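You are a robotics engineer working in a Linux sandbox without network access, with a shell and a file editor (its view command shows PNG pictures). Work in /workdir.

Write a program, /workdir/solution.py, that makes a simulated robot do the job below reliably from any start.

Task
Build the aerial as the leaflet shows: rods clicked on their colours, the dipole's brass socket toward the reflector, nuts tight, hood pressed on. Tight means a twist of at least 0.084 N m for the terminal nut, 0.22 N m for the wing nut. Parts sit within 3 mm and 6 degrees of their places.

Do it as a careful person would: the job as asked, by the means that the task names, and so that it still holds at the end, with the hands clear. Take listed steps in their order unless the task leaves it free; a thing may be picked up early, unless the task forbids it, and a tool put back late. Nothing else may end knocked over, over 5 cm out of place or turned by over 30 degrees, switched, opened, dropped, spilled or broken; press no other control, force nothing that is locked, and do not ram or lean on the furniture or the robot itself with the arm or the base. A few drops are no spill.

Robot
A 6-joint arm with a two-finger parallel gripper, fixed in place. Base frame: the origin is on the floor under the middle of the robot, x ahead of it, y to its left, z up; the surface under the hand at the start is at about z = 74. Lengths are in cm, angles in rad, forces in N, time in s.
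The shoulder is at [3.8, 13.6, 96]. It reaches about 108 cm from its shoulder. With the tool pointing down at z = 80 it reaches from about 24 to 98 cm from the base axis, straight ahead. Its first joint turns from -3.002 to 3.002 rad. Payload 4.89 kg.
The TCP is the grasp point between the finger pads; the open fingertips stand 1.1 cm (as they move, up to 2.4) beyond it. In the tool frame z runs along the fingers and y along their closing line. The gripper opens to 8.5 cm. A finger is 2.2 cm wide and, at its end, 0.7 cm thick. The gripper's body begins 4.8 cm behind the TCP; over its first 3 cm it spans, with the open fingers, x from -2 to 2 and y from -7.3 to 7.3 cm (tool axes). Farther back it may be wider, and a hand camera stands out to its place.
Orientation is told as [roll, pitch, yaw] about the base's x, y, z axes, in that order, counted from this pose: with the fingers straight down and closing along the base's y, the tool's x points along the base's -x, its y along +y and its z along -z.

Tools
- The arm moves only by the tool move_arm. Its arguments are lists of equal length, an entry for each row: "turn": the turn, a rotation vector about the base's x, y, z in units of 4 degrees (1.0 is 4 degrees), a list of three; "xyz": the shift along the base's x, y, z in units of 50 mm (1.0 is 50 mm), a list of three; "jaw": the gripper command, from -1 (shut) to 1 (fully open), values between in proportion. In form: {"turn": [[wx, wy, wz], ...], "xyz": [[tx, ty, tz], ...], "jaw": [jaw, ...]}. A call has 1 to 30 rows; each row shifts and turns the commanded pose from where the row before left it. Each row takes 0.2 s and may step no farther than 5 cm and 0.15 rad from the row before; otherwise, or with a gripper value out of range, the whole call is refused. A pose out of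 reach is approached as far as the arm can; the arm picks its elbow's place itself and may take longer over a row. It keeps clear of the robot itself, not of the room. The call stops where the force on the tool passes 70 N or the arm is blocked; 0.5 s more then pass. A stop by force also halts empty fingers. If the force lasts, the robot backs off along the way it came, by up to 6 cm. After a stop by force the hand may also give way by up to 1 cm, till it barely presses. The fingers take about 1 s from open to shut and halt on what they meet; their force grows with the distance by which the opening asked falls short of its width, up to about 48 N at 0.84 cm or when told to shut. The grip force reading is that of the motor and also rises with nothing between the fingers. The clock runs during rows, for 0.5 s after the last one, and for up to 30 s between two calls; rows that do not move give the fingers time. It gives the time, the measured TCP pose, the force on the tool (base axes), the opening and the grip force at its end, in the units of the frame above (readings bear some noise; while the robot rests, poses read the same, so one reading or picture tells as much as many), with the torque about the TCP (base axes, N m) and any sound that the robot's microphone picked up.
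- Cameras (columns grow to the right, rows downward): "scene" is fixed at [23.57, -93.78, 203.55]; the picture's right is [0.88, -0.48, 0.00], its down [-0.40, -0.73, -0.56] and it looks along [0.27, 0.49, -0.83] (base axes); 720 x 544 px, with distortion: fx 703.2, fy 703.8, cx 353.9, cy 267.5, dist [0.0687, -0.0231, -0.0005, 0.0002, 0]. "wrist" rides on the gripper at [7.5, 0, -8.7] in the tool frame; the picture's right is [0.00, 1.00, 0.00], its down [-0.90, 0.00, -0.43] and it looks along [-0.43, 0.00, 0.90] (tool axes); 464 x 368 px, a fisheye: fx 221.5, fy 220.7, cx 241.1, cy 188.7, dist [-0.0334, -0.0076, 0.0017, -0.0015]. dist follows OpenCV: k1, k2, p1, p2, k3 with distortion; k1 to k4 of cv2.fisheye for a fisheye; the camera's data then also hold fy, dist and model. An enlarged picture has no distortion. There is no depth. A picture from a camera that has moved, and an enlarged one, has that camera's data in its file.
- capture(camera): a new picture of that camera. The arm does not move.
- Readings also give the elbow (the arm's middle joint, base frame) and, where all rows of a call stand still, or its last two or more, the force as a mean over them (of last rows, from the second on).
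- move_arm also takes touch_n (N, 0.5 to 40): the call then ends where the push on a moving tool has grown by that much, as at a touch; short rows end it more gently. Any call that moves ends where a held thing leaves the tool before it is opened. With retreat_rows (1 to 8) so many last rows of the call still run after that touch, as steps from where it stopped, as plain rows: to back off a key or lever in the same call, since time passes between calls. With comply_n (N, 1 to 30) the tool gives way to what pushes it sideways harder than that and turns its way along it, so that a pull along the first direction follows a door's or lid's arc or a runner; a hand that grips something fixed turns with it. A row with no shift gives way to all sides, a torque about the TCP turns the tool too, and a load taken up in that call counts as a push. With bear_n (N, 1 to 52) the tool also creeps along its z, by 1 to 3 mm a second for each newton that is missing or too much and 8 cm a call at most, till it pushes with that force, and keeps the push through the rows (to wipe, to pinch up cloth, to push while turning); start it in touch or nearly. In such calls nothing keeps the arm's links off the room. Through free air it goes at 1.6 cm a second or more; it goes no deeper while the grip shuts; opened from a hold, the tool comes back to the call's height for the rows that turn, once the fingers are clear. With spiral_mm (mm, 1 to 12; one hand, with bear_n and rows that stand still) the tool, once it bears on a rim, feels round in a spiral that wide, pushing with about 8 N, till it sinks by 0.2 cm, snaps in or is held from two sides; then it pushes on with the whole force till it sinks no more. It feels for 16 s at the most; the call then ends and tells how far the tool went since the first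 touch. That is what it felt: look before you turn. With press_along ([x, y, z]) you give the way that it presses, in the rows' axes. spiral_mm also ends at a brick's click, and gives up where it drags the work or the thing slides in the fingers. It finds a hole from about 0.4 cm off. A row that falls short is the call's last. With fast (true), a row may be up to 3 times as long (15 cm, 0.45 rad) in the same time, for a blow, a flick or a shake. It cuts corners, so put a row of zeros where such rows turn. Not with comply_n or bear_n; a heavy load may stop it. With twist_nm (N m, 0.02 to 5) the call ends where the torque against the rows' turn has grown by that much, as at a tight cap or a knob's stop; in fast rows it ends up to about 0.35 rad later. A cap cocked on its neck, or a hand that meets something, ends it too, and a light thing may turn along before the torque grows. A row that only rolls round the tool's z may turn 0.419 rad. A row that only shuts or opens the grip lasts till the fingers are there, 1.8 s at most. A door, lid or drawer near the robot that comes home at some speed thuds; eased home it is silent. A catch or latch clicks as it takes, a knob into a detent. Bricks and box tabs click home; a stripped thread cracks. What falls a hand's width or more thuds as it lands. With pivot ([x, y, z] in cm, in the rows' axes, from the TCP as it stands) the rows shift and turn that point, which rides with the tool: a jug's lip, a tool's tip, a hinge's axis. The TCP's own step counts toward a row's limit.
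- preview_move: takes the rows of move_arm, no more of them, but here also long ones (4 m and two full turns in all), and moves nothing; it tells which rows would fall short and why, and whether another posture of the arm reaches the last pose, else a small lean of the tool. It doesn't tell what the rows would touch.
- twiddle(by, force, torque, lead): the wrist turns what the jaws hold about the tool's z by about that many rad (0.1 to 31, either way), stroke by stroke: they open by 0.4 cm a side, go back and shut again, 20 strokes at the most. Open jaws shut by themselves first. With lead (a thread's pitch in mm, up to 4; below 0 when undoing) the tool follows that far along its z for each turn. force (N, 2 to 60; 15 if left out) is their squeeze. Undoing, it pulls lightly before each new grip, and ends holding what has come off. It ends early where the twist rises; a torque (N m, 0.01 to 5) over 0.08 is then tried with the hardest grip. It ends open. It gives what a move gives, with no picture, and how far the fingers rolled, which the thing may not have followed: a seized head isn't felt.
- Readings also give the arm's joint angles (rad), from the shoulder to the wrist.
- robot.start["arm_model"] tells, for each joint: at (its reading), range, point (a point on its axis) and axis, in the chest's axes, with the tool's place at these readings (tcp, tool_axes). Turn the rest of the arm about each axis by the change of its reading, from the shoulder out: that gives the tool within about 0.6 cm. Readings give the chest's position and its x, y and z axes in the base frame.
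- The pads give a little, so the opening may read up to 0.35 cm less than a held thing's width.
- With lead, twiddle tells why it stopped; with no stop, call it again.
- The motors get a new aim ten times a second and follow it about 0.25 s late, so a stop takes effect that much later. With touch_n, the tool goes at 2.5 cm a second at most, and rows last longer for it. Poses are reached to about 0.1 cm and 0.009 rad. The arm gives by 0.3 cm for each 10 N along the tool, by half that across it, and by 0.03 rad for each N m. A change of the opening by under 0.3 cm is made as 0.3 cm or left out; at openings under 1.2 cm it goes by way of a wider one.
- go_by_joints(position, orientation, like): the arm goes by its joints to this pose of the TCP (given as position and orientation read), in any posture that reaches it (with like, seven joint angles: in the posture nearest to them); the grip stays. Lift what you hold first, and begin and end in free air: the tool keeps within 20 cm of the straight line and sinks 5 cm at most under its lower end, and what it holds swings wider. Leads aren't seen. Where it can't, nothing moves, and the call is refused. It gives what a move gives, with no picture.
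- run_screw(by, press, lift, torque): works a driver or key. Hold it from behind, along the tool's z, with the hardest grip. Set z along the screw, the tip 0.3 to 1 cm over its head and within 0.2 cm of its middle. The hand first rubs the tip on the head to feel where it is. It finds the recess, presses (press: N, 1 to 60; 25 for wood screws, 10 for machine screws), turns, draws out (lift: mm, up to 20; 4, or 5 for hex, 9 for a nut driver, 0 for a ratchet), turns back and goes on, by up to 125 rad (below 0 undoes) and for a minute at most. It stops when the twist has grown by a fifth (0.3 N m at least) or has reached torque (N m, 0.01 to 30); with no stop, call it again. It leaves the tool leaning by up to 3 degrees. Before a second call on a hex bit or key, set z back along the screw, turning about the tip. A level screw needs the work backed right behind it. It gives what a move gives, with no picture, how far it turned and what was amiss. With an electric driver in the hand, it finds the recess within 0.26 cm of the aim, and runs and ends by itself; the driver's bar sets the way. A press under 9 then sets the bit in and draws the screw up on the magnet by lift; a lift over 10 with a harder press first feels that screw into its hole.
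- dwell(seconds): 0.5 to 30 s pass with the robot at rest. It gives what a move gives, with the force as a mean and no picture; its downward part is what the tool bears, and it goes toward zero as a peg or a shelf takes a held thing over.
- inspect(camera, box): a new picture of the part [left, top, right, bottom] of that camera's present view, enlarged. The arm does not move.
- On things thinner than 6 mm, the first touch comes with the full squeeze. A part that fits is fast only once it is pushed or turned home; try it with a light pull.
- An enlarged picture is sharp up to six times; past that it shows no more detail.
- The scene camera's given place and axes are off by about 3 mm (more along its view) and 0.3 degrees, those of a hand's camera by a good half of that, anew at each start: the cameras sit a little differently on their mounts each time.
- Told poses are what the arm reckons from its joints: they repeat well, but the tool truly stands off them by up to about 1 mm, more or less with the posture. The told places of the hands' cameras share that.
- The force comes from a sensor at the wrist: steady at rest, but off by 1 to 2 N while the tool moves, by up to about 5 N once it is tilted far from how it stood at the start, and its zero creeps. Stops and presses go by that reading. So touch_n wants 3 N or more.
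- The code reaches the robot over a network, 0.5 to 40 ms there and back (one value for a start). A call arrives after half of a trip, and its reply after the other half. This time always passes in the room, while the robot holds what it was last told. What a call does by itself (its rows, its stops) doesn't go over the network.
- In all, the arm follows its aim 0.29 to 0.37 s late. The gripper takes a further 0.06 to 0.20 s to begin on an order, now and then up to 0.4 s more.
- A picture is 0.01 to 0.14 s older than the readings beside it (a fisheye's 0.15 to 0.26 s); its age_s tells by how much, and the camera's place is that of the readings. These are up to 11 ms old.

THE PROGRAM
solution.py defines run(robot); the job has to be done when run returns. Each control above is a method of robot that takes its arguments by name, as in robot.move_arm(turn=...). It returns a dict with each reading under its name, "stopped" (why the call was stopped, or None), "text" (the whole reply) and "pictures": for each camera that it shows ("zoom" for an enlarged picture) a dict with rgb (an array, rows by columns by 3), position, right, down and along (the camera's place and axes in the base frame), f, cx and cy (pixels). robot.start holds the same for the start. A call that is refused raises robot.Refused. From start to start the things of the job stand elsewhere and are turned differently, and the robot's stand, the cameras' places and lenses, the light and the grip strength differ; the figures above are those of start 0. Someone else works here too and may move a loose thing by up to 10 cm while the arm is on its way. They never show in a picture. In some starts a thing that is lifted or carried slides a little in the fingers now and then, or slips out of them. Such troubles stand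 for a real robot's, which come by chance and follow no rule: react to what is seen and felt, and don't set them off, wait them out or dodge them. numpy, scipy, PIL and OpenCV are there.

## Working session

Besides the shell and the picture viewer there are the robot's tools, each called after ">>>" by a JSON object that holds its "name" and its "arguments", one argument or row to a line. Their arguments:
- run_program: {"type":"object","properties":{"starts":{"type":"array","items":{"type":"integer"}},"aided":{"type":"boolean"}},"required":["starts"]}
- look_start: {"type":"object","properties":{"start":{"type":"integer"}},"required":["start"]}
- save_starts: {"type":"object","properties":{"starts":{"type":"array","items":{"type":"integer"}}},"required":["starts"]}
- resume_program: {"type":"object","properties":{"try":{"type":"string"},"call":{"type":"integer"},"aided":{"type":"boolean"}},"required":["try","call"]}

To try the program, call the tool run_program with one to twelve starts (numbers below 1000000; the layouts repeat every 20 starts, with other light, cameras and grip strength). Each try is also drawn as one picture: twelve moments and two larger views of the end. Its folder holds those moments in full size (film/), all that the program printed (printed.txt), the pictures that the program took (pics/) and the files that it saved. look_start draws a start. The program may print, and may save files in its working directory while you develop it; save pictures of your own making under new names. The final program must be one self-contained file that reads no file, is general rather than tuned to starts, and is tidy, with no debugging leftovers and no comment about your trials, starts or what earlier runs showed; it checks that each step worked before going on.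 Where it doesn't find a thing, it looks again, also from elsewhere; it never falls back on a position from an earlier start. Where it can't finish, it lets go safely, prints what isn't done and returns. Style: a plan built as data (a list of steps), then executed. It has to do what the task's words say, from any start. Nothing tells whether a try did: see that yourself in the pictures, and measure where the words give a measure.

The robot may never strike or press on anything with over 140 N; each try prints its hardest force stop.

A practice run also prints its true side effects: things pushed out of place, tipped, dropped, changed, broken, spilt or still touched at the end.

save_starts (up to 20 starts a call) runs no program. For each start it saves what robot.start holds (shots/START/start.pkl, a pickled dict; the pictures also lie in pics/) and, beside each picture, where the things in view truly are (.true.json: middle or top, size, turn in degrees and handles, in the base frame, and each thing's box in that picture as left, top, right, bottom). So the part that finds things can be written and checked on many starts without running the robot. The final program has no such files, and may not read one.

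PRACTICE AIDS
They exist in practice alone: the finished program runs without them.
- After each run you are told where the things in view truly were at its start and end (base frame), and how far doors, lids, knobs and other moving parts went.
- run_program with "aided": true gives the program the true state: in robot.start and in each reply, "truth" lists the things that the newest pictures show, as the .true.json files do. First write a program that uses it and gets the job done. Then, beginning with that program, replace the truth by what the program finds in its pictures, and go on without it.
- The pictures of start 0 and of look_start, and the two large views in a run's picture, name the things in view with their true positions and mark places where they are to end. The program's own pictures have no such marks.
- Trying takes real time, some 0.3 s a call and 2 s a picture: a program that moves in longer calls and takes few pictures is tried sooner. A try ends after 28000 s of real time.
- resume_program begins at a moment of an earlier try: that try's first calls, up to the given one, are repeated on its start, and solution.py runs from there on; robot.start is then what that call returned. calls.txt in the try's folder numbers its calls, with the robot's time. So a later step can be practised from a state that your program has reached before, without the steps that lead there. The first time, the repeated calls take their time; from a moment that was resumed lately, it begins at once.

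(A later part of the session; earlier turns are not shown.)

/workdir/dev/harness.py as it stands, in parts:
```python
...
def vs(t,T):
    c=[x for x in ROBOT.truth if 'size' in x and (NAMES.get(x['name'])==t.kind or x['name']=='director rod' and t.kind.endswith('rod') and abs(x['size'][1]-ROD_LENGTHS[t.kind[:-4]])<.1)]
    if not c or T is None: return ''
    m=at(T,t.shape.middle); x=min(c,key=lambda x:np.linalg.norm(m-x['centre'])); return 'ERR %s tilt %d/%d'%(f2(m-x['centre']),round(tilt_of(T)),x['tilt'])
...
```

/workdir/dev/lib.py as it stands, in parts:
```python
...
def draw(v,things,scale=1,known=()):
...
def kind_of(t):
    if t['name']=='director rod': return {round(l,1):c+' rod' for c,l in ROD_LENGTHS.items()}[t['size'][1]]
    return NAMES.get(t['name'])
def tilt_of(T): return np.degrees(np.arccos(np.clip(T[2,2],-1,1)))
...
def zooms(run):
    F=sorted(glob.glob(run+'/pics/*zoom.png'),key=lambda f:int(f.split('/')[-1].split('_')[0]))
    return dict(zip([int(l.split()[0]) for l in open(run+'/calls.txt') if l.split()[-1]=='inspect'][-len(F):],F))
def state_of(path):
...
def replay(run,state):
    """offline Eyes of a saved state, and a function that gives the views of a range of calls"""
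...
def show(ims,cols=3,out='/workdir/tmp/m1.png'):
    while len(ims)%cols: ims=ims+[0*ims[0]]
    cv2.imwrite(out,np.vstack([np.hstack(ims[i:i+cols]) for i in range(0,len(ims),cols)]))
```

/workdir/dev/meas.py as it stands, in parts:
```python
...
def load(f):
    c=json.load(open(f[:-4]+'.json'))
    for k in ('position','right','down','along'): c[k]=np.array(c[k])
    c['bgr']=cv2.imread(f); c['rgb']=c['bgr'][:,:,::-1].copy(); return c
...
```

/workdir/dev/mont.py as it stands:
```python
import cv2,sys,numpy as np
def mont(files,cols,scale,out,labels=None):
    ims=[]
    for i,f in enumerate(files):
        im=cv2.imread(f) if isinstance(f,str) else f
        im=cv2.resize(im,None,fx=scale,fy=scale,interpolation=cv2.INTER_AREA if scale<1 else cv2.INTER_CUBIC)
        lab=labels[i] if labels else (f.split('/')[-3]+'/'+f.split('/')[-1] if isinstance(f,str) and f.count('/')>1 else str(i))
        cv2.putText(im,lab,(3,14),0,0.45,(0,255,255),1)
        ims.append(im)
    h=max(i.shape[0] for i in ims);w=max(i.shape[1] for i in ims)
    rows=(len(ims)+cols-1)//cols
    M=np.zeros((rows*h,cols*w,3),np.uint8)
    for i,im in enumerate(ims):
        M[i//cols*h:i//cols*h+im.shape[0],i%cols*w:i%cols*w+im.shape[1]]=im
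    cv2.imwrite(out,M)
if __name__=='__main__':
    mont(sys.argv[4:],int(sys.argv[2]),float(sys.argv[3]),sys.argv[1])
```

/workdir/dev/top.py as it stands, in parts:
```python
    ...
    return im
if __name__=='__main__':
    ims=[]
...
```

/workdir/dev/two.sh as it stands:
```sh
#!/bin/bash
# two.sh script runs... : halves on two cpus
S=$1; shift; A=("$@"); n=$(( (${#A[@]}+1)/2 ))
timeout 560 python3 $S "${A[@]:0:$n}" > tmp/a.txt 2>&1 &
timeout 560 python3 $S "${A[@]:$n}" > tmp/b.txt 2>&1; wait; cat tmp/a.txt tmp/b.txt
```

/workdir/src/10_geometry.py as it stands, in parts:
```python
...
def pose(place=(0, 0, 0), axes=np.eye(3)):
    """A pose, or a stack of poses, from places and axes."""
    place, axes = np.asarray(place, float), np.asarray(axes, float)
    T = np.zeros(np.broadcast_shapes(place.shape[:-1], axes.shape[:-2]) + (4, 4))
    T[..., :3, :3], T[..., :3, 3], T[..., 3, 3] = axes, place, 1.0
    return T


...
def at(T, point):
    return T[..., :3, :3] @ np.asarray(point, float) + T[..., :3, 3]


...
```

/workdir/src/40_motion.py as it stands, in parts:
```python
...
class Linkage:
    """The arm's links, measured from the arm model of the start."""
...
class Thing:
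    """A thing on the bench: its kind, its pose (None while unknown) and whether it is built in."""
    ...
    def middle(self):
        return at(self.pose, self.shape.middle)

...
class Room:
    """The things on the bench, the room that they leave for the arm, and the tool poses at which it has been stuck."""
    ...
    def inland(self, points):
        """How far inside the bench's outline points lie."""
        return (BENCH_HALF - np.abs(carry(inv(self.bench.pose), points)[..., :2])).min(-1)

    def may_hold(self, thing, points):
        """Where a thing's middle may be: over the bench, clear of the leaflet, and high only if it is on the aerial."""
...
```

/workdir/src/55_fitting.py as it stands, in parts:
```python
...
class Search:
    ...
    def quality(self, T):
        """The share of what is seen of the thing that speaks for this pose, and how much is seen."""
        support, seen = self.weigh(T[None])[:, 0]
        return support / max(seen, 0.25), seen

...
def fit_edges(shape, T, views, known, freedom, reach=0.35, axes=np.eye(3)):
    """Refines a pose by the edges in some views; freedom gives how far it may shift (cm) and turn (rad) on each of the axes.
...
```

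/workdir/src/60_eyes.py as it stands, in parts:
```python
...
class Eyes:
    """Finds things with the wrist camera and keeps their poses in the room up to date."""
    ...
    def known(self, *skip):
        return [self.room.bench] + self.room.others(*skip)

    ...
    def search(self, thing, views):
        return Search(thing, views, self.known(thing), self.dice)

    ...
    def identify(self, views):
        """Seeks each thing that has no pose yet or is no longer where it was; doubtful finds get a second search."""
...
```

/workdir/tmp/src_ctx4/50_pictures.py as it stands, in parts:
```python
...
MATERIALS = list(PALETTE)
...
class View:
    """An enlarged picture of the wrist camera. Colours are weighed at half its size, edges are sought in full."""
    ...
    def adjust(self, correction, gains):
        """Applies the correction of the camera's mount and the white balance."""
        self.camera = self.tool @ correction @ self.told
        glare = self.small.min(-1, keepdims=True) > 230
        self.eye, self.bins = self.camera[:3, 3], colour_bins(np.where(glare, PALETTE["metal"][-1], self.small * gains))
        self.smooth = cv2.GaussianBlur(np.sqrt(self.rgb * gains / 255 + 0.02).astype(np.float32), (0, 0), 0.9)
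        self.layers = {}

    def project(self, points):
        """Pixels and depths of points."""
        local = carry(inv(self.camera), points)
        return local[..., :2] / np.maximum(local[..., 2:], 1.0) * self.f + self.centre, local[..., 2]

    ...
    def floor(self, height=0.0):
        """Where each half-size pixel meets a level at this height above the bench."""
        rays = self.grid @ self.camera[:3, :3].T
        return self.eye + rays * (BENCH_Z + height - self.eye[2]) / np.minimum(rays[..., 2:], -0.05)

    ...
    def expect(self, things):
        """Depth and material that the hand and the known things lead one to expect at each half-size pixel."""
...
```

>>> {"name": "run_program", "arguments": {
  "starts": [62,63,66,69],
  "aided": true
}}

```text
start 62: the program ran to its end; ended at 1662 s after 1177 calls; force stops 0; side effects: none; picture: runs/037_start62/film.png
truly, at the start (base frame, cm): reflector bar middle [43.0, -41.6, 75.0], turned -178.0 degrees; balun board middle [86.3, -29.4, 74.6], turned -152.0 degrees; wing nut middle [47.5, -22.8, 74.7], turned 133.0 degrees; folded dipole middle [62.4, -31.6, 76.1], turned 40.0 degrees; terminal nut middle [49.4, -29.5, 74.6], turned -51.0 degrees; terminal nut middle [51.7, -10.0, 74.6], turned 105.0 degrees; weather hood middle [61.4, -55.3, 75.4], turned 109.0 degrees; director rod middle [46.5, 13.1, 75.0], turned -90.0 degrees; director rod middle [44.7, 24.5, 75.0], turned -93.0 degrees; director rod middle [62.1, 18.4, 75.0], turned 147.0 degrees; director rod middle [54.1, 3.3, 75.0], turned -151.0 degrees; director rod middle [61.8, 45.4, 75.0], turned -125.0 degrees; short batten middle [56.2, -35.1, 75.2], turned -93.0 degrees; narrow board middle [58.3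, -46.8, 74.4], turned -90.0 degrees
truly, at the end (base frame, cm): reflector bar middle [61.3, 12.9, 79.8], turned -90.0 degrees; wing nut middle [61.3, 12.8, 81.7], turned -124.0 degrees; folded dipole middle [61.3, 5.5, 81.0], turned -90.0 degrees; weather hood middle [61.3, 5.0, 83.1], turned 90.0 degrees; director rod middle [61.3, -1.5, 80.3], turned 90.0 degrees; director rod middle [61.3, -7.0, 80.3], turned 90.0 degrees; director rod middle [61.3, -12.5, 80.3], turned 90.0 degrees; director rod middle [61.3, -18.0, 80.3], turned 91.0 degrees; director rod middle [61.3, -23.5, 80.3], turned 90.0 degrees; short batten middle [56.2, -35.1, 75.2], turned -93.0 degrees; narrow board middle [58.3, -46.8, 74.4], turned -90.0 degrees; leaflet middle [84.4, 4.0, 87.3], turned -84.0 degrees
 207 SETBACK the wing nut is not to be found op [None, 8.53, None, None]
find, jig: the wing nut is not to be found
1177 BUILT

start 63: the program ran to its end; ended at 1215 s after 1083 calls; force stops 0; side effects: none; picture: runs/037_start63/film.png
truly, at the start (base frame, cm): reflector bar middle [58.3, -15.3, 75.0], turned 1.0 degrees; balun board middle [64.2, -18.2, 74.6], turned 103.0 degrees; wing nut middle [96.2, -26.6, 74.7], turned -54.0 degrees; folded dipole middle [89.4, 10.0, 76.1], turned -4.0 degrees; terminal nut middle [95.5, 5.7, 74.6], turned 45.0 degrees; terminal nut middle [89.7, -5.0, 74.6], turned -137.0 degrees; weather hood middle [75.9, -27.8, 76.2], turned 38.0 degrees; director rod middle [66.9, 23.4, 75.0], turned -60.0 degrees; director rod middle [89.2, 34.4, 75.0], turned 165.0 degrees; director rod middle [79.6, 24.7, 75.6], turned -24.0 degrees; director rod middle [63.6, 69.6, 75.0], turned 92.0 degrees; director rod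 middle [67.2, 37.2, 75.0], turned -104.0 degrees
truly, at the end (base frame, cm): reflector bar middle [81.3, 37.9, 79.8], turned 88.0 degrees; balun board middle [64.2, -18.2, 74.6], turned 103.0 degrees; wing nut middle [81.3, 37.8, 82.2], turned -47.0 degrees; folded dipole middle [89.4, 10.0, 76.1], turned -4.0 degrees; terminal nut middle [95.5, 5.7, 74.6], turned 45.0 degrees; terminal nut middle [89.7, -5.0, 74.6], turned -137.0 degrees; weather hood middle [75.9, -27.8, 76.2], turned 38.0 degrees; director rod middle [66.9, 23.4, 75.0], turned -60.0 degrees; director rod middle [66.8, 5.1, 75.5], turned -165.0 degrees; director rod middle [63.8, -3.9, 75.0], turned 15.0 degrees; director rod middle [63.6, 69.6, 75.0], turned 92.0 degrees; director rod middle [63.9, 35.1, 75.5], turned 165.0 degrees; narrow board middle [77.3, -25.8, 74.4], turned -93.0 degrees; short batten middle [77.8, -10.0, 75.2], turned -90.0 degrees
 159 SETBACK the fingers did not close on the reflector as they should op [2.75, 0.51, 2.79, 2.79]
lay_on, reflector: the fingers did not close on the reflector as they should
 175 SETBACK the fingers did not close on the reflector as they should op [2.79, 1.01, 2.75, 2.75]
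lay_on, reflector: the fingers did not close on the reflector as they should
 243 SETBACK the wing nut slipped out of the fingers op [3.72, 2.56, 2.89, 2.83]
start_thread, wing nut: the wing nut slipped out of the fingers
 339 SETBACK the wing nut is not to be found op [None, 8.51, None, None]
start_thread, wing nut: the wing nut is not to be found
 435 SETBACK the wing nut is not to be found op [None, 8.51, None, None]
start_thread, wing nut: the wing nut is not to be found
 615 SETBACK the wing nut is not to be found op [None, 8.51, None, None]
start_thread, wing nut: the wing nut is not to be found
 753 SETBACK the wing nut is not to be found op [None, 8.51, None, None]
start_thread, wing nut: the wing nut is not to be found
 849 SETBACK the wing nut is not to be found op [None, 8.51, None, None]
start_thread, wing nut: the wing nut is not to be found
 924 SETBACK the wing nut is not to be found op [None, 8.51, None, None]
start_thread, wing nut: the wing nut is not to be found
1083 SETBACK the wing nut is not to be found op [None, 8.51, None, None]
start_thread, wing nut: the wing nut is not to be found
1083 FAILED start_thread wing nut

start 66: the program ran to its end; ended at 1298 s after 868 calls; force stops 0; side effects: none; picture: runs/037_start66/film.png
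truly, at the start (base frame, cm): reflector bar middle [59.6, -38.6, 75.9], turned 71.0 degrees; balun board middle [46.3, -60.9, 74.6], turned -74.0 degrees; wing nut middle [48.0, -47.3, 74.7], turned 178.0 degrees; folded dipole middle [45.7, -19.3, 76.1], turned 152.0 degrees; terminal nut middle [70.0, -55.1, 75.4], turned -37.0 degrees; terminal nut middle [39.8, -40.5, 74.6], turned 95.0 degrees; weather hood middle [72.4, -64.8, 75.4], turned 9.0 degrees; director rod middle [49.0, 2.6, 75.0], turned -53.0 degrees; director rod middle [48.8, 37.1, 75.0], turned 60.0 degrees; director rod middle [67.4, 12.5, 75.0], turned 124.0 degrees; director rod middle [72.3, 2.4, 75.0], turned 125.0 degrees; director rod middle [58.0, 28.1, 76.7], turned -85.0 degrees; long batten middle [58.4, 23.6, 75.2], turned -85.0 degrees
truly, at the end (base frame, cm): reflector bar middle [61.3, 7.8, 79.8], turned 90.0 degrees; wing nut middle [61.3, 7.8, 81.7], turned -125.0 degrees; folded dipole middle [61.3, 0.5, 81.0], turned -90.0 degrees; weather hood middle [61.3, 0.0, 83.1], turned 90.0 degrees; director rod middle [61.3, -6.5, 80.3], turned 90.0 degrees; director rod middle [61.3, -12.0, 80.3], turned 90.0 degrees; director rod middle [61.3, -17.5, 80.3], turned -90.0 degrees; director rod middle [61.3, -23.0, 80.3], turned -90.0 degrees; director rod middle [61.3, -28.5, 80.3], turned -89.0 degrees; short batten middle [62.1, -39.6, 75.2], turned -114.0 degrees; narrow board middle [61.5, -52.8, 74.4], turned -90.0 degrees; leaflet middle [91.7, -13.9, 87.3], turned -93.0 degrees
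 114 SETBACK the yellow rod slipped out of the fingers op [2.57, 2.57, 1.63, 1.63]
make_room, reflector: the yellow rod slipped out of the fingers
 472 SETBACK the second nut slipped out of the fingers op [2.33, 1.27, 0.48, 0.48]
start_thread, second nut: the second nut slipped out of the fingers
 868 BUILT

start 69: the program ran to its end; ended at 1801 s after 1298 calls; force stops 0; side effects: none; picture: runs/037_start69/film.png
truly, at the start (base frame, cm): reflector bar middle [72.1, -20.4, 75.0], turned 118.0 degrees; balun board middle [75.0, -32.6, 74.6], turned 165.0 degrees; wing nut middle [54.9, -32.7, 74.7], turned -27.0 degrees; folded dipole middle [56.7, -45.4, 76.4], turned 120.0 degrees; terminal nut middle [81.7, -37.5, 74.6], turned 139.0 degrees; terminal nut middle [68.7, -58.3, 74.6], turned -47.0 degrees; weather hood middle [73.9, -60.2, 75.4], turned 180.0 degrees; director rod middle [63.5, 11.0, 75.0], turned -84.0 degrees; director rod middle [63.2, 37.1, 75.0], turned -55.0 degrees; director rod middle [77.2, 25.3, 75.0], turned -18.0 degrees; director rod middle [71.8, -2.3, 75.0], turned 65.0 degrees; director rod middle [61.8, 27.3, 75.0], turned 162.0 degrees; long batten middle [70.6, 26.4, 75.2], turned -90.0 degrees
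truly, at the end (base frame, cm): reflector bar middle [66.3, 7.8, 79.8], turned 90.0 degrees; wing nut middle [66.3, 7.8, 81.7], turned 64.0 degrees; folded dipole middle [66.3, 0.5, 81.0], turned -90.0 degrees; weather hood middle [66.3, 0.0, 83.1], turned -89.0 degrees; director rod middle [66.3, -6.5, 80.3], turned 90.0 degrees; director rod middle [66.3, -12.0, 80.3], turned 90.0 degrees; director rod middle [66.3, -17.5, 80.3], turned -90.0 degrees; director rod middle [66.3, -23.0, 80.3], turned -90.0 degrees; director rod middle [66.3, -28.5, 80.3], turned -90.0 degrees; short batten middle [64.8, -40.9, 75.2], turned -93.0 degrees; narrow board middle [63.3, -51.9, 74.4], turned -90.0 degrees; leaflet middle [97.2, -5.9, 87.3], turned -83.0 degrees
  87 SETBACK the red rod has moved op [None, 4.04, 4.04, None]
make_room, reflector: the red rod has moved
 329 SETBACK the balun slipped out of the fingers op [1.8, 1.8, 0.96, 0.96]
lay_on, balun: the balun slipped out of the fingers
 531 SETBACK the second nut slipped out of the fingers op [1.28, 1.28, 0.44, 0.44]
start_thread, second nut: the second nut slipped out of the fingers
 591 SETBACK the second nut slipped out of the fingers op [1.2, 1.2, 0.52, 0.52]
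start_thread, second nut: the second nut slipped out of the fingers
 916 SETBACK the fingers met something on their way to the yellow rod op [3.56, None, 3.56, 3.56]
click_on, yellow rod: the fingers met something on their way to the yellow rod
 956 SETBACK the yellow rod slipped out of the fingers op [2.0, 2.0, 1.04, 1.04]
click_on, yellow rod: the yellow rod slipped out of the fingers
1037 SETBACK the yellow rod does not go onto its seat op [2.0, 2.0, 2.0, 2.0]
click_on, yellow rod: the yellow rod does not go onto its seat
1114 SETBACK the fingers met something on their way to the green rod op [3.56, None, 3.56, 3.56]
click_on, green rod: the fingers met something on their way to the green rod
1150 SETBACK the fingers met something on their way to the green rod op [3.52, None, 3.52, 3.52]
click_on, green rod: the fingers met something on their way to the green rod
1164 SETBACK the fingers met something on their way to the green rod op [3.48, None, 3.48, 3.48]
click_on, green rod: the fingers met something on their way to the green rod
1298 BUILT
```

```bash
cd /workdir; head -62 runs/037_start63/log.txt | grep -v "  gripped " | cut -c1-210; grep -c . runs/037_start63/log.txt; grep "study wing\|identify" runs/037_start63/log.txt | tail -22 | cut -c1-150
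```

```text
  21 identify missing []
  57 study wing nut True [96.2 -26.7 74.7] tilt 89 lift -0.01 ERR [-0.04 -0.07 -0.04] tilt 90/90
  66 study first nut True [89.6 -5.2 74.6] tilt 89 lift -0.04 ERR [-0.07 -0.18 -0.01] tilt 90/90
  75 study second nut True [95.4 5.6 74.6] tilt 90 lift -0.00 ERR [-0.10 -0.11 0.02] tilt 90/90
  75 === done True find jig t 88.8 cpu 24
  84 study orange rod True [89.2 34.2 75.0] tilt 89 lift -0.00 ERR [-0.04 -0.16 0.00] tilt 90/90
  84 pick orange rod w2.52 lean 39/49 hold [0.95 0.00 2.31] out [0.0 0.0 3.0] to [66.9 5.0 75.2] tilt 0
  93   in_hand orange rod near [-0.09 0.10 -0.00][-0.0 -0.0 0.0] 0.32 far [-0.05 0.10 -0.10][-0.0 -1.3 0.0] 0.36 ERR [-0.09 -0.16 -0.06] tilt 0/1
  95     move_arm {'touch_n': 3} 8 p [64.49 4.48 76.33] F [0.3 0.9 0.5] M [-0.11 0.11 -0.13] op 2.56 stopped in row 8: touch 
 108 study yellow rod True [79.6 24.5 75.6] tilt 85 lift 0.48 ERR [-0.05 -0.17 -0.01] tilt 86/90
 108 pick yellow rod w2.52 lean 29/25 hold [-0.16 -0.00 2.53] out [-1.8 -1.1 0.6] to [63.6 -4.1 75.0] tilt 89
 116   in_hand yellow rod near [0.01 -0.08 -0.00][-0.0 0.0 0.0] 0.48 far [0.06 -0.08 -0.07][0.0 7.2 0.0] 0.48 ERR [0.03 -0.11 -0.08] tilt 90/94
 118     move_arm {'touch_n': 3} 8 p [62.72 -4.27 77.40] F [0.4 0.8 0.1] M [-0.11 0.04 -0.08] op 2.56 stopped in row 8: touch 
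 130 study blue rod True [67.2 37.1 75.0] tilt 89 lift -0.01 ERR [-0.02 -0.14 -0.00] tilt 90/90
 130 pick blue rod w2.52 lean 44/45 hold [-0.94 -0.00 2.15] out [0.0 0.0 3.0] to [63.9 35.0 75.2] tilt 0
 138   in_hand blue rod near [-0.03 -0.07 -0.00][0.0 -0.0 0.0] 0.51 far [0.10 -0.09 -0.15][-0.0 0.5 -0.0] 0.58 ERR [-0.02 -0.10 0.07] tilt 0/0
 140     move_arm {'touch_n': 3} 8 p [61.81 35.64 76.46] F [0.8 1.5 0.7] M [-0.12 0.15 -0.22] op 2.56 stopped in row 8: touch 
 143 === done True make_room reflector t 190.5 cpu 34
 152 study reflector True [58.6 -15.4 75.2] tilt 37 lift -0.09 ERR [0.30 -0.12 0.25] tilt 38/0
 152 pick reflector w1.80 lean 37/0 hold [-2.52 -0.00 2.53] out [0.0 0.0 3.0] to [81.3 37.7 79.9] tilt 0
 159 SETBACK the fingers did not close on the reflector as they should op [2.75, 0.51, 2.79, 2.79]
 168 study reflector True [59.5 -14.9 75.2] tilt 39 lift -0.14 ERR [0.39 0.53 0.21] tilt 40/0
 168 pick reflector w1.80 lean 39/0 hold [2.52 0.00 2.73] out [-0.0 -0.0 3.0] to [81.3 37.7 79.9] tilt 0
 173     move_arm {} 3 p [57.89 -12.27 77.42] F [0.0 2.5 0.0] M [-0.24 -0.01 -0.23] op 1.01 stopped in row 2: the held thing left the tool 
 175 SETBACK the fingers did not close on the reflector as they should op [2.79, 1.01, 2.75, 2.75]
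 184 study reflector True [60.0 -15.7 75.0] tilt 0 lift -0.00 ERR [-0.02 -0.17 -0.00] tilt 0/0
 184 pick reflector w1.80 lean 0/0 hold [-2.52 0.00 2.33] out [0.0 -0.0 3.0] to [81.3 37.7 79.9] tilt 0
 192   in_hand reflector near [0.09 -0.10 0.00][-0.0 -0.0 0.0] 0.63 far [0.06 -0.10 0.14][-0.0 1.8 0.0] 0.73 ERR [0.04 -0.14 -0.03] tilt 0/0
 194   brought reflector [-0.01 -0.02 0.05]
 197 === done True lay_on reflector t 263.4 cpu 40
 206 study wing nut True [96.2 -26.7 74.7] tilt 89 lift -0.00 ERR [-0.03 -0.07 -0.04] tilt 90/90
 206 pick wing nut w3.70 lean 14/46 hold [-0.05 -0.00 1.96] out [0.0 -0.0 3.0] to [66.5 -37.1 74.3] tilt 28
 215   in_hand wing nut near [-0.27 0.10 -0.00][0.0 0.0 -0.0] 0.49 far [-0.31 0.10 0.04][0.0 0.0 -0.0] 0.51 ERR [-0.13 -0.14 -0.07] tilt 29/29
 217     move_arm {'touch_n': 3} 8 p [65.53 -37.30 76.57] F [0.2 1.6 2.2] M [-0.13 0.01 -0.15] op 3.72  
 229 study wing nut True [66.4 -37.2 74.8] tilt 0 lift -0.01 ERR [-0.06 -0.16 -0.07] tilt 0/0
 229 pick wing nut w3.70 lean 0/0 hold [0.00 -0.00 2.25] out [0.0 0.0 3.0] to [81.3 37.7 80.7] tilt 0
 237   in_hand wing nut near [-0.05 -0.07 -0.00][-0.0 -0.0 0.0] 0.47 far [-0.13 -0.07 0.12][-0.0 0.4 0.0] 0.60 ERR [-0.06 -0.07 -0.05] tilt 0/0
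 239     move_arm {'touch_n': 5} 8 p [81.22 37.77 84.54] F [0.3 0.3 -0.1] M [-0.01 -0.01 -0.02] op 3.69 stopped in row 6: touch 
 240   brought wing nut [0.02 0.01 0.68]
 241     move_arm {} 4 p [81.23 37.74 84.59] F [-0.5 0.3 -0.2] M [-0.03 -0.06 -0.03] op 2.56 stopped in row 4: the held thing left the tool 
 242     move_arm {'bear_n': 4} 16 p [81.25 37.75 83.12] F [0.9 0.2 4.5] M [0.02 -0.03 0.08] op 2.89  
 243 SETBACK the wing nut slipped out of the fingers op [3.72, 2.56, 2.89, 2.83]
 264 identify missing []
 273 study wing nut False [56.4 -22.8 76.2] tilt 55 lift 0.55 ERR [-24.94 -60.60 -6.03] tilt 55/0
 282 study wing nut False [56.5 -38.7 74.9] tilt 0 lift 0.04 ERR [-24.83 -76.52 -7.32] tilt 0/0
 291 study wing nut False
 312 identify missing []
 321 study wing nut False [56.7 23.7 76.5] tilt 8 lift 1.59 ERR [-24.59 -14.14 -5.69] tilt 8/0
 330 study wing nut False [56.7 7.9 78.5] tilt 138 lift 2.91 ERR [-24.64 -29.94 -3.65] tilt 139/0
 339 study wing nut False [59.6 -2.5 80.5] tilt 84 lift 5.72 ERR [-21.65 -40.35 -1.74] tilt 85/0
 339 SETBACK the wing nut is not to be found op [None, 8.51, None, None]
 348 study wing nut False
 369 identify missing []
 378 study wing nut False [56.6 34.0 74.9] tilt 171 lift 0.00 ERR [-24.74 -3.83 -7.27] tilt 172/0
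 387 study wing nut False [56.8 46.1 74.7] tilt 90 lift 0.00 ERR [-24.51 8.31 -7.53] tilt 90/0
 396 study wing nut False [55.8 60.7 75.1] tilt 91 lift 0.00 ERR [-25.46 22.94 -7.10] tilt 91/0
121
 810 identify missing []
 819 study wing nut False
 840 identify missing []
 849 study wing nut False [56.7 55.7 74.9] tilt 151 lift 0.00 ERR [-24.58 17.87 -7.30] tilt 152/0
 858 study wing nut False
 879 identify missing []
 888 study wing nut False [56.6 37.3 75.5] tilt 46 lift 0.00 ERR [-24.72 -0.55 -6.70] tilt 47/0
 897 study wing nut False [56.7 21.5 77.6] tilt 0 lift 2.81 ERR [-24.64 -16.35 -4.55] tilt 0/0
 906 study wing nut False [57.1 35.4 75.1] tilt 38 lift 0.00 ERR [-24.25 -2.44 -7.12] tilt 38/0
 915 study wing nut False [56.4 19.8 76.3] tilt 45 lift 0.79 ERR [-24.94 -18.04 -5.89] tilt 45/0
 924 study wing nut False
 945 identify missing []
 954 study wing nut False
 975 identify missing []
 984 study wing nut False
1005 identify missing []
1014 study wing nut False
1035 identify missing []
1044 study wing nut False [56.3 51.1 76.0] tilt 54 lift 0.40 ERR [-25.04 13.26 -6.19] tilt 55/0
1053 study wing nut False
1074 identify missing []
1083 study wing nut False
```

```bash
cd /workdir; cat >> dev/lib.py <<'E'
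def events(run):
    out=[]
    with open(run+'/events.pkl','rb') as f:
        while True:
            try: out.append(pickle.load(f))
            except EOFError: break
    D=zooms(run)
    for e in out: e['files']=[D.get(n) for n,_,_ in e['shots']]; e['n']=e['shots'][0][0] if e['shots'] else -1; e['run']=run
    return out
LINK=Linkage(pickle.load(open('/workdir/shots/0/start.pkl','rb')))
def stage(e,when='poses'):
    """offline eyes, things and views of a recorded event"""
    TH={n:Thing(n,'nut' if n in('first nut','second nut') else n) for n in e[when]}
    for n,t in TH.items(): t.pose=e[when][n]; t.built=n in e['built']
    room=Room(LINK,TH); room.bench.pose=e['bench']
    E=Eyes.__new__(Eyes); E.room=room; E.dice=np.random.default_rng(1); E.gains=e['gains']; E.correction=e['C']; V=[]
    for f,(n,tool,op) in zip(e['files'],e['shots']):
        v=View(meas.load(f),tool,op); v.adjust(e['C'],e['gains']); v.n=n; V.append(v)
    return E,TH,V
def true_of(e,t,T):
    c=[x for x in e['truth'] if 'size' in x and kind_of(x)==t.kind]
    return min(c,key=lambda x:np.linalg.norm(at(T,t.shape.middle)-x['centre'])) if c else None
E
cat > tmp/t.py <<'E'
exec(open('/workdir/dev/lib.py').read())
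EV=events('runs/037_start63'); e=[e for e in EV if e['what']=='survey'][0]; E,TH,V=stage(e,'after')
ims=[draw(v,[E.room.bench,TH['wing nut']]) for v in V if (E.room.inland(v.floor())<0).mean()>.05][:3]
for e in [e for e in EV if e['what']=='study' and e['n']>250][:3]:
    E,TH,V=stage(e); ims.append(draw(V[2],[E.room.bench,TH['wing nut']]))
show(ims,3)
E
timeout 100 python3 tmp/t.py; head -30 runs/037_start62/log.txt | cut -c1-150
```

```text
  21 identify missing []
  57 study wing nut None
  78 identify missing []
  87 study wing nut None
 108 identify missing []
 117 study wing nut None
 138 identify missing []
 147 study wing nut None
 168 identify missing []
 177 study wing nut None
 198 identify missing []
 207 study wing nut None
 207 SETBACK the wing nut is not to be found op [None, 8.53, None, None]
 228 identify missing []
 264 study wing nut False
 285 identify missing []
 294 study wing nut None
 315 identify missing []
 324 study wing nut None
 345 identify missing []
 354 study wing nut None
 375 identify missing []
 384 study wing nut True [47.4 -22.7 74.7] tilt 90 lift -0.00 ERR [-0.07 0.13 -0.03] tilt 90/90
 393 study first nut True [51.7 -9.8 74.7] tilt 89 lift 0.05 ERR [-0.04 0.16 0.07] tilt 90/90
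 402 study second nut True [49.4 -29.3 74.6] tilt 89 lift 0.00 ERR [-0.01 0.18 0.02] tilt 90/90
 402 === done True find jig t 474.3 cpu 51
 411 study red rod True [46.4 13.2 75.0] tilt 89 lift -0.00 ERR [-0.13 0.12 0.00] tilt 90/90
 411 pick red rod w2.52 lean 44/45 hold [-0.94 -0.00 2.15] out [0.0 0.0 3.0] to [47.9 46.0 75.2] tilt 0
 417   gripped 2.55
 419   in_hand red rod near [-0.05 0.05 -0.00][0.0 0.0 -0.0] 0.77 far [0.03 0.06 -0.10][0.0 0.5 -0.0] 0.86 ERR [-0.05 0.05 -0.13] tilt 0/0
```

View /workdir/tmp/m1.png

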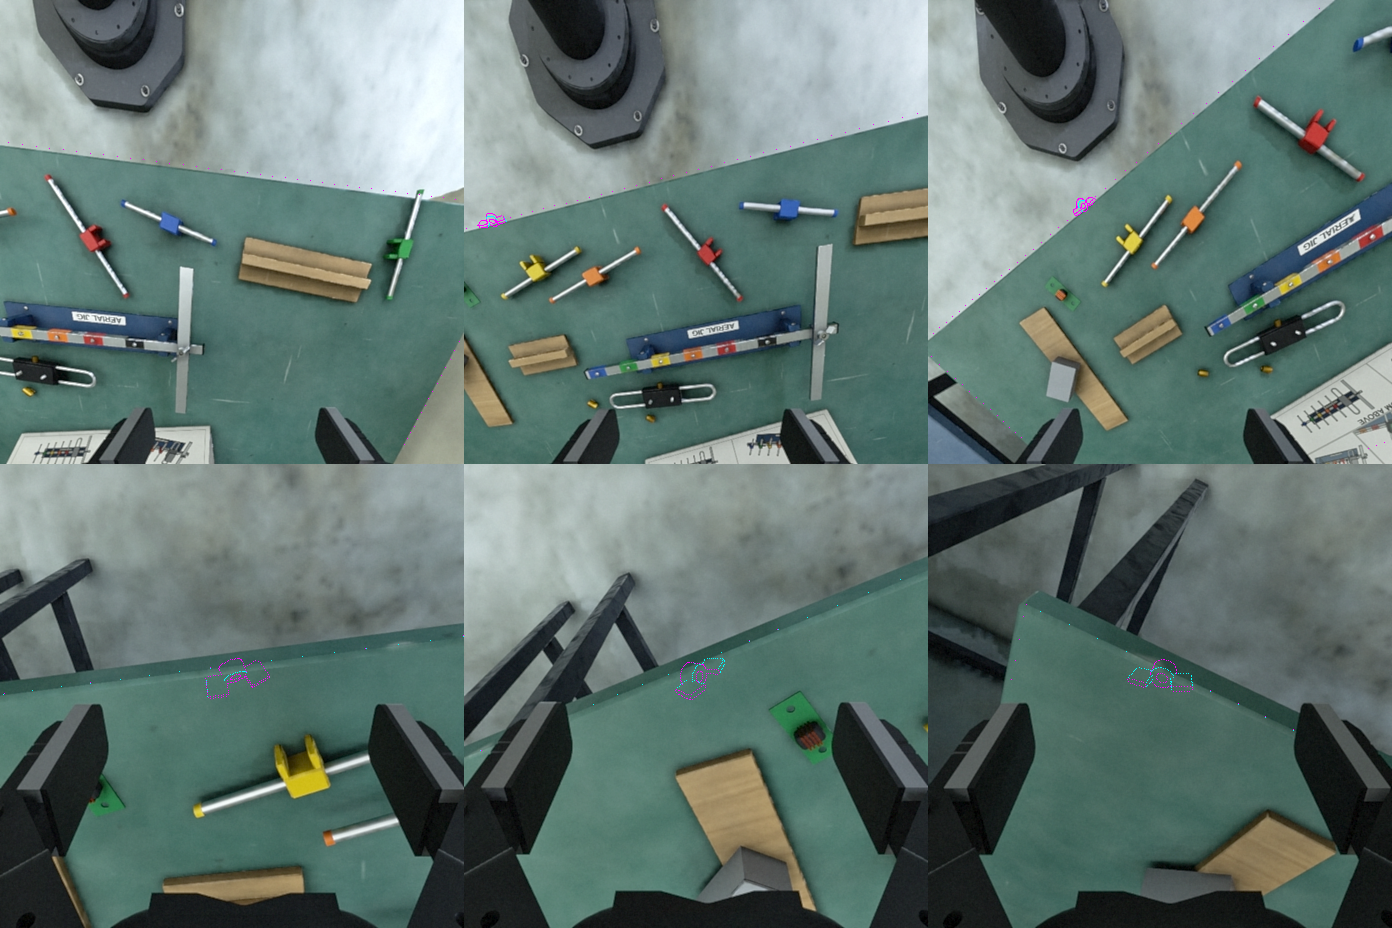

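```bash
cd /workdir; cat > tmp/t.py <<'E'
exec(open('/workdir/dev/lib.py').read())
EV=events('runs/037_start62'); ims=[]
for e in EV[:16]:
    T=e['poses' if e['what']=='study' else 'after']['wing nut']; E,TH,V=stage(e,'poses' if e['what']=='study' else 'after'); t=TH['wing nut']
    if T is None: continue
    print(e['what'],e['n'],t.middle().round(1),E.room.inland(t.middle()[None]).round(1),np.round(E.search(t,V).quality(T),2) if V else '')
    if e['what']=='survey' and len(ims)<6:
        v=min(V,key=lambda v:np.linalg.norm(v.project(t.middle()[None])[0]-232)); ims.append(draw(v,[t]))
show(ims,3)
E
timeout 200 python3 tmp/t.py
```

```text
study 50 [73.2 21.5 74.3] [35.3] [0.39 4.65]
survey 60 [ 42.8 -39.2  75. ] [5.3] [0.97 2.7 ]
study 80 [ 42.8 -39.2  75. ] [5.3] [0.69 5.27]
survey 90 [ 42.3 -33.   75.1] [4.8] [0.96 2.71]
study 110 [ 42.3 -33.   75.1] [4.8] [0.74 5.13]
survey 120 [73.2 22.2 74.8] [35.3] [0.51 4.87]
study 140 [73.2 22.2 74.8] [35.3] [0.63 4.94]
survey 150 [ 42.8 -37.4  75. ] [5.3] [0.97 2.68]
study 170 [ 42.8 -37.4  75. ] [5.3] [0.73 5.3 ]
survey 180 [ 42.4 -32.4  75. ] [4.9] [0.96 2.7 ]
study 200 [ 42.4 -32.4  75. ] [4.9] [0.71 5.18]
study 257 [73.  22.2 74.1] [35.5] [0.06 3.89]
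survey 267 [ 42.2 -31.3  75.1] [4.7] [0.95 2.6 ]
study 287 [ 42.2 -31.3  75.1] [4.7] [0.59 4.31]
survey 297 [ 42.7 -37.   74.7] [5.2] [0.97 2.66]
study 317 [ 42.7 -37.   74.7] [5.2] [0.65 4.98]
```

View /workdir/tmp/m1.png

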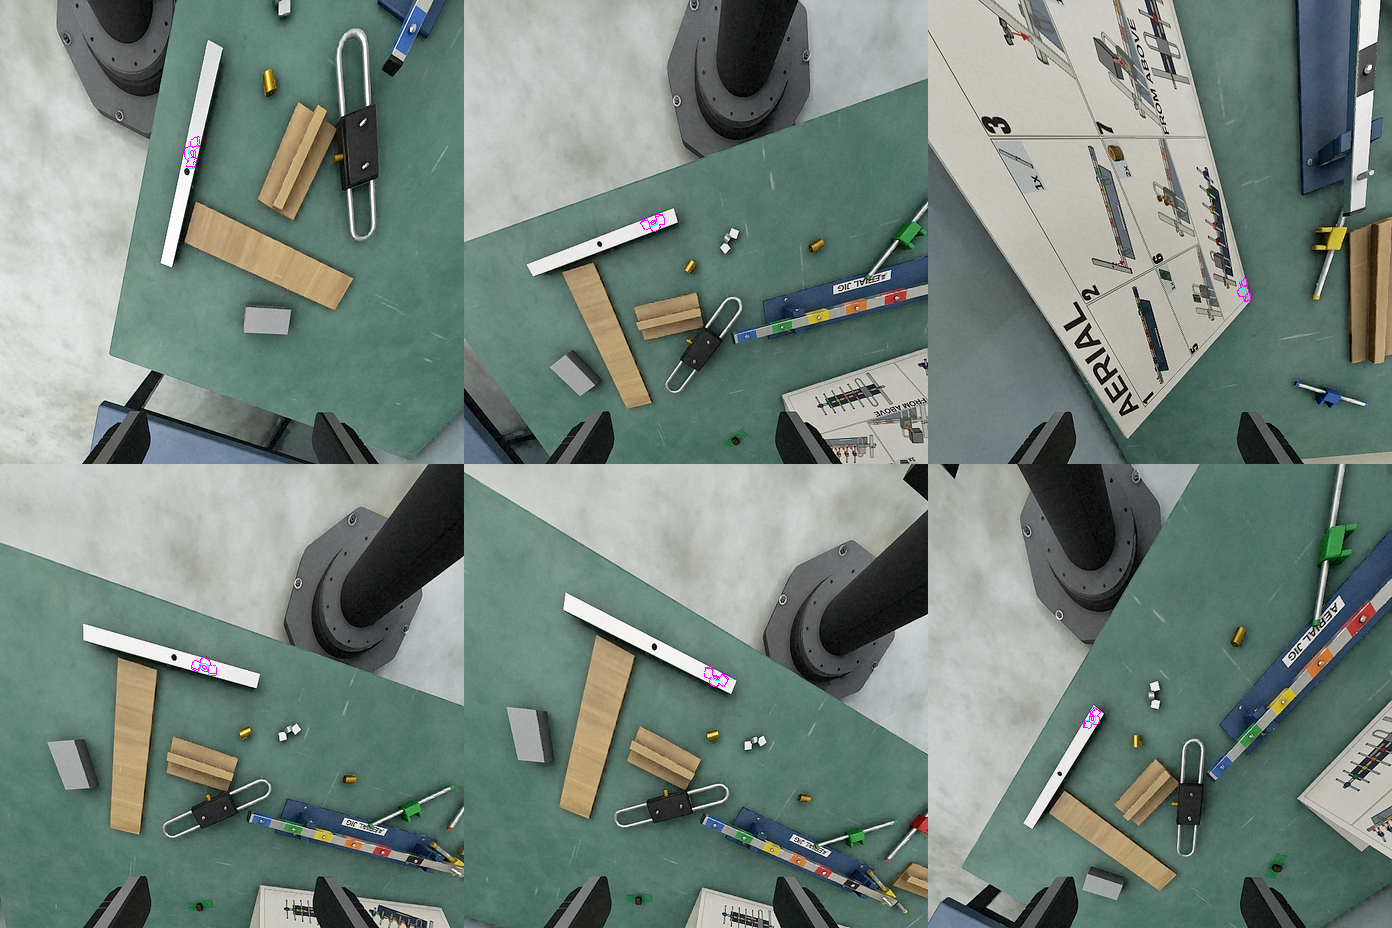

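```bash
cd /workdir; cat > tmp/t.py <<'E'
exec(open('/workdir/dev/lib.py').read())
EV=events('runs/037_start62'); ims=[]
for e in EV[:19]:
    if e['what']!='survey': continue
    E,TH,V=stage(e,'after'); t=TH['reflector']
    print(e['n'],t.middle().round(1),tilt_of(t.pose),np.round(E.search(t,V).quality(t.pose),2),TH['leaflet'].middle().round(1),np.round(E.search(TH['leaflet'],V).quality(TH['leaflet'].pose),2))
e=EV[1]; E,TH,V=stage(e,'after')
for n,t in TH.items(): print(n,t.middle().round(1),np.round(E.search(t,V).quality(t.pose),2))
show([draw(v,list(TH.values())) for v in V[:9:1]][:9],3)
E
timeout 200 python3 tmp/t.py
```

```text
60 [76.3 -3.  74.8] 171.79578458398575 [0.35 4.04] [86.5  4.5 87.3] [0.72 1.82]
90 [76.3 -3.  74.8] 171.79578458398575 [0.4  4.39] [86.5  4.5 87.3] [0.74 1.79]
120 [76.3 -3.  74.8] 171.79578458398575 [0.26 4.16] [86.5  4.5 87.3] [0.75 1.67]
150 [76.3 -3.  74.8] 171.79578458398575 [0.29 3.81] [86.5  4.5 87.3] [0.77 1.72]
180 [76.3 -3.  74.8] 171.79578458398575 [0.29 4.06] [86.5  4.5 87.3] [0.76 1.66]
267 [76.3 -2.9 74.6] 178.8985877075222 [0.03 3.39] [85.8  4.3 87.3] [0.71 1.83]
297 [76.3 -2.9 74.6] 178.8985877075222 [0.07 3.68] [85.8  4.3 87.3] [0.71 1.74]
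327 [76.3 -2.9 74.6] 178.8985877075222 [0.06 3.58] [85.8  4.3 87.3] [0.68 1.76]
357 [76.3 -2.9 74.6] 178.8985877075222 [0.11 3.27] [85.8  4.3 87.3] [0.65 1.61]
jig [61.2 -4.7 77.9] [0.71 3.64]
leaflet [86.5  4.5 87.3] [0.72 1.82]
board [ 58.1 -46.6  74.4] [0.91 3.63]
long batten [55.8 28.7 75.2] [0.91 2.48]
short batten [ 56.2 -35.   75.2] [0.89 3.31]
dipole [ 62.3 -31.4  76.1] [0.8  3.28]
red rod [46.4 13.2 75.1] [0.76 2.67]
orange rod [44.6 24.6 75.2] [0.64 2.67]
yellow rod [62.  18.5 75. ] [0.69 3.64]
green rod [53.9  3.4 75. ] [0.75 2.76]
blue rod [61.7 45.4 75. ] [0.78 3.29]
reflector [76.3 -3.  74.8] [0.35 4.04]
hood [ 61.3 -55.3  75.3] [0.86 4.1 ]
balun [ 86.2 -29.2  74.5] [0.7  4.34]
first nut [51.7 -9.9 74.5] [0.42 3.21]
second nut [ 49.2 -29.4  74.5] [0.52 2.28]
wing nut [ 42.8 -39.2  75. ] [0.97 2.7 ]
```

View /workdir/tmp/m1.png

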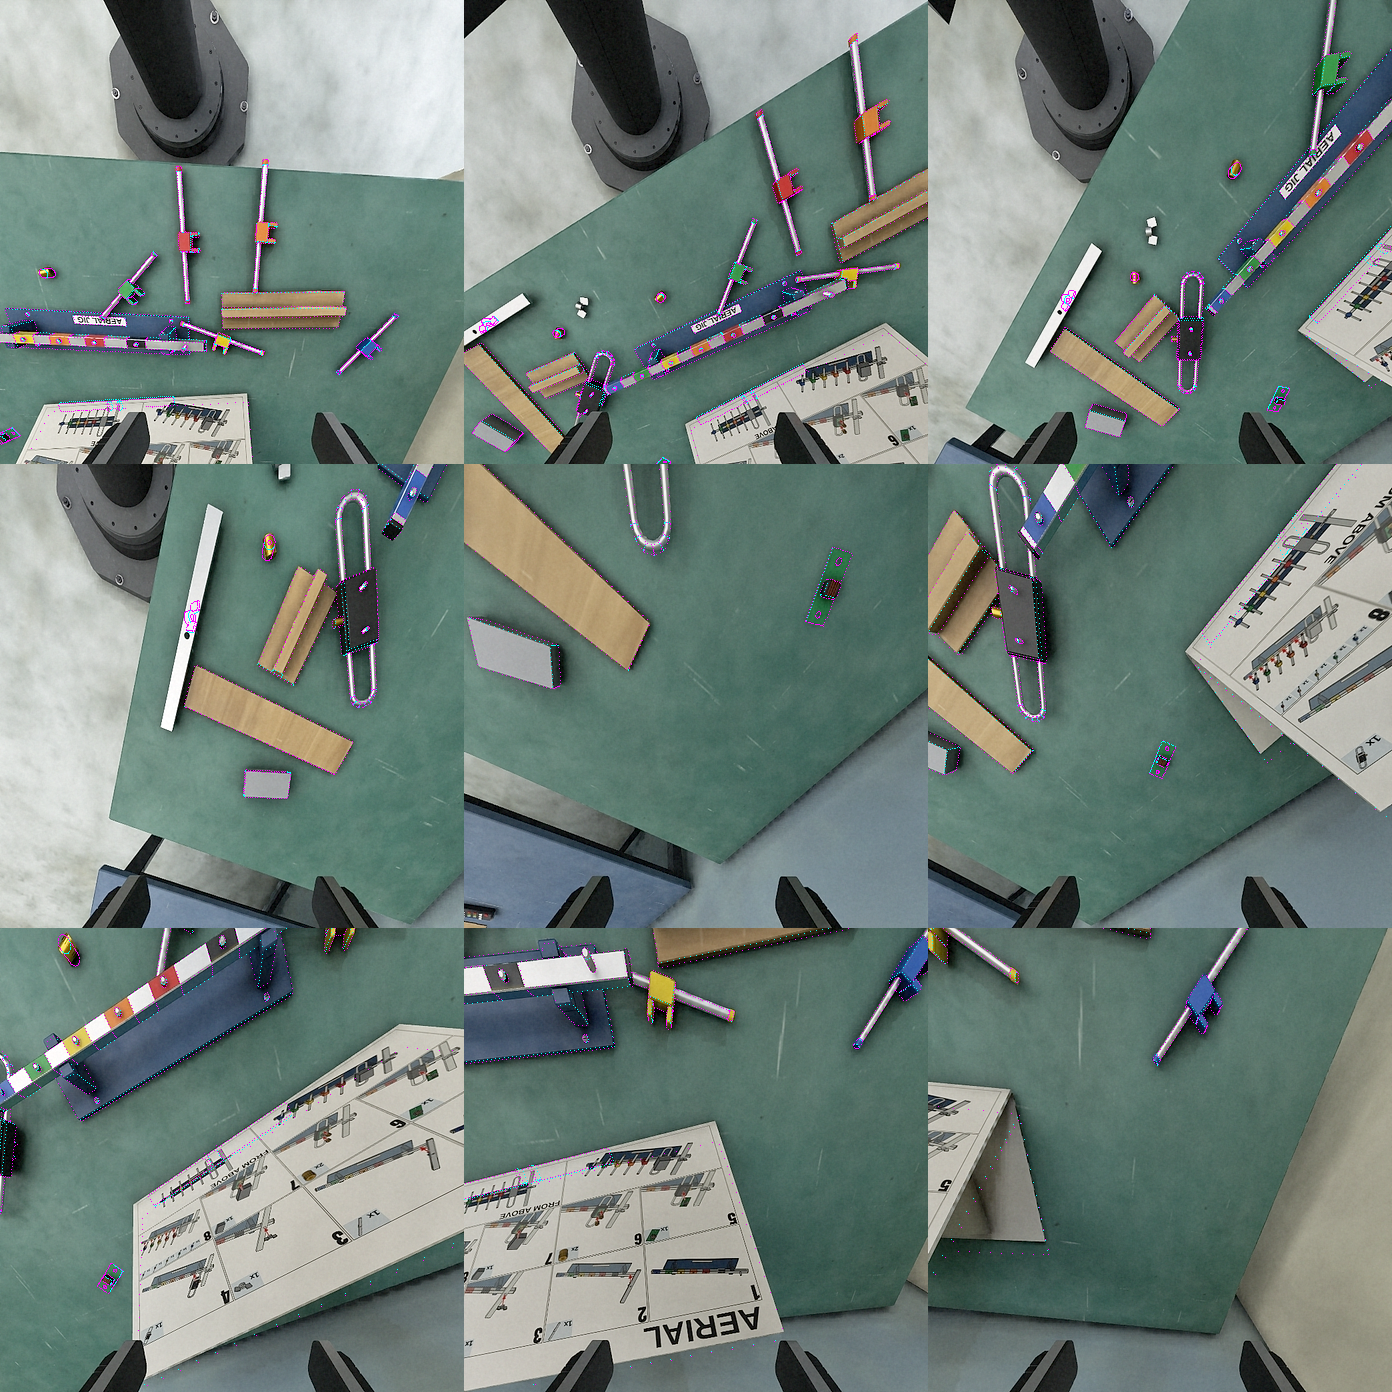

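```bash
cd /workdir; cat > dev/t24.py <<'E'
# first survey of a run, offline, against the truth
exec(open('/workdir/dev/lib.py').read())
def first_views(run):
    E,TH,views=replay(run,sorted(glob.glob(run+'/state_00*'))[0]); calls=[l.split() for l in open(run+'/calls.txt')]
    V=views(1,21); V=[v for v in V if v.f<600][:10]
    for v in V: v.adjust(pose(),E.gains)
    for t in TH.values(): t.pose=None; t.built=False; t.missed=[]
    return E,TH,V
def truth0(run):
    n=int(run.split('start')[1])%20; out=[]
    for f in glob.glob('shots/%d/pics/*.true.json'%n):
        d=json.load(open(f)); out+=d if isinstance(d,list) else d.get('things',d)
    return [t for t in out if 'size' in t]
if __name__=='__main__':
  for run in sys.argv[1:]:
    for seed in (1,2):
        E,TH,V=first_views(run); E.dice=np.random.default_rng(seed); t0=time.time(); E.identify(V); tr=truth0(run); s=''
        for n,t in TH.items():
            if t.pose is None: s+=' %s:NONE'%n; continue
            c=[np.linalg.norm(t.middle()-x['centre']) for x in tr if kind_of(x)==t.kind]; q=E.search(t,V).quality(t.pose)[0]
            if c and min(c)>.7 or q<.45 or n=='leaflet': s+=' %s:%s/q%.2f'%(n,'%.1f'%min(c) if c else '?',q)
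        print(run[-7:],'%ds'%(time.time()-t0),s,flush=True)
E
dev/two.sh dev/t24.py runs/037_start6{2,3,6,9}
```

```text
start62 14s  leaflet:2.7/q0.76 reflector:49.1/q0.70 wing nut:45.1/q0.65
start62 10s  leaflet:2.7/q0.74 reflector:48.7/q0.69 wing nut:51.4/q0.71
start63 8s  leaflet:?/q0.55
start63 8s  leaflet:?/q0.55 reflector:0.7/q0.94
start66 14s  leaflet:?/q0.64
start66 10s  leaflet:?/q0.64
start69 9s  leaflet:?/q0.69 dipole:0.9/q0.60
start69 9s  leaflet:?/q0.69
```

```bash
cd /workdir; cat > tmp/t.py <<'E'
__name__='x'; exec(open('/workdir/dev/t24.py').read())
ims=[]
for run,tr in (('runs/037_start62',(84.4,4.0,-84)),('runs/037_start66',(91.7,-13.9,-93)),('runs/037_start69',(97.2,-5.9,-83)),('runs/037_start63',None)):
    E,TH,V=first_views(run); t=TH['leaflet']; S=E.search(t,V); T=S.run(lambda p:E.room.may_hold(t,p)); sh=t.shape
    d=lambda T:(at(T,sh.middle).round(1),round(np.degrees(np.arctan2(T[1,0],T[0,0])),1),np.round(S.quality(T),2))
    print(run,tr,d(T))
    for reach in (.8,2,3.5):
        U,s=fit_edges(sh,T,V,E.known(),(2,2,.005,.001,.001,.1),reach); print('   ',reach,d(U),round(s,2))
    t.pose=U; vs=sorted(V,key=lambda v:-(v.expect([t])[1]==MATERIALS.index('paper')).sum()); ims+=[draw(v,[t]) for v in vs[:3]]
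show(ims[:6],3)
E
timeout 200 python3 tmp/t.py
```

```text
runs/037_start62 (84.4, 4.0, -84) (array([86.2,  3.9, 87.3]), np.float64(-88.0), array([0.78, 1.91]))
    0.8 (array([85.8,  3.7, 87.3]), np.float64(-87.8), array([0.74, 1.85])) 0.34
    2 (array([85.7,  4.2, 87.3]), np.float64(-84.0), array([0.74, 1.87])) 0.49
    3.5 (array([85.4,  4.1, 87.3]), np.float64(-83.4), array([0.75, 1.81])) 0.41
runs/037_start66 (91.7, -13.9, -93) (array([ 91.4, -13.8,  87.3]), np.float64(-93.0), array([0.74, 1.75]))
    0.8 (array([ 91.9, -14. ,  87.3]), np.float64(-92.7), array([0.64, 1.71])) 0.74
    2 (array([ 91.9, -14. ,  87.3]), np.float64(-92.7), array([0.64, 1.71])) 0.74
    3.5 (array([ 91.9, -14. ,  87.3]), np.float64(-92.7), array([0.64, 1.71])) 0.74
runs/037_start69 (97.2, -5.9, -83) (array([96.6, -5.8, 87.3]), np.float64(-83.6), array([0.8 , 1.82]))
    0.8 (array([97.4, -5.6, 87.3]), np.float64(-83.3), array([0.69, 1.78])) 0.74
    2 (array([97.4, -5.6, 87.3]), np.float64(-83.3), array([0.69, 1.78])) 0.76
    3.5 (array([97.4, -5.6, 87.3]), np.float64(-83.3), array([0.69, 1.78])) 0.76
runs/037_start63 None (array([112.2,  23. ,  87.3]), np.float64(-81.1), array([0.7 , 1.94]))
    0.8 (array([113.2,  23.3,  87.3]), np.float64(-81.5), array([0.55, 1.87])) 0.78
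    2 (array([113.2,  23.3,  87.3]), np.float64(-81.5), array([0.55, 1.87])) 0.78
    3.5 (array([113.2,  23.3,  87.3]), np.float64(-81.5), array([0.55, 1.87])) 0.78
```

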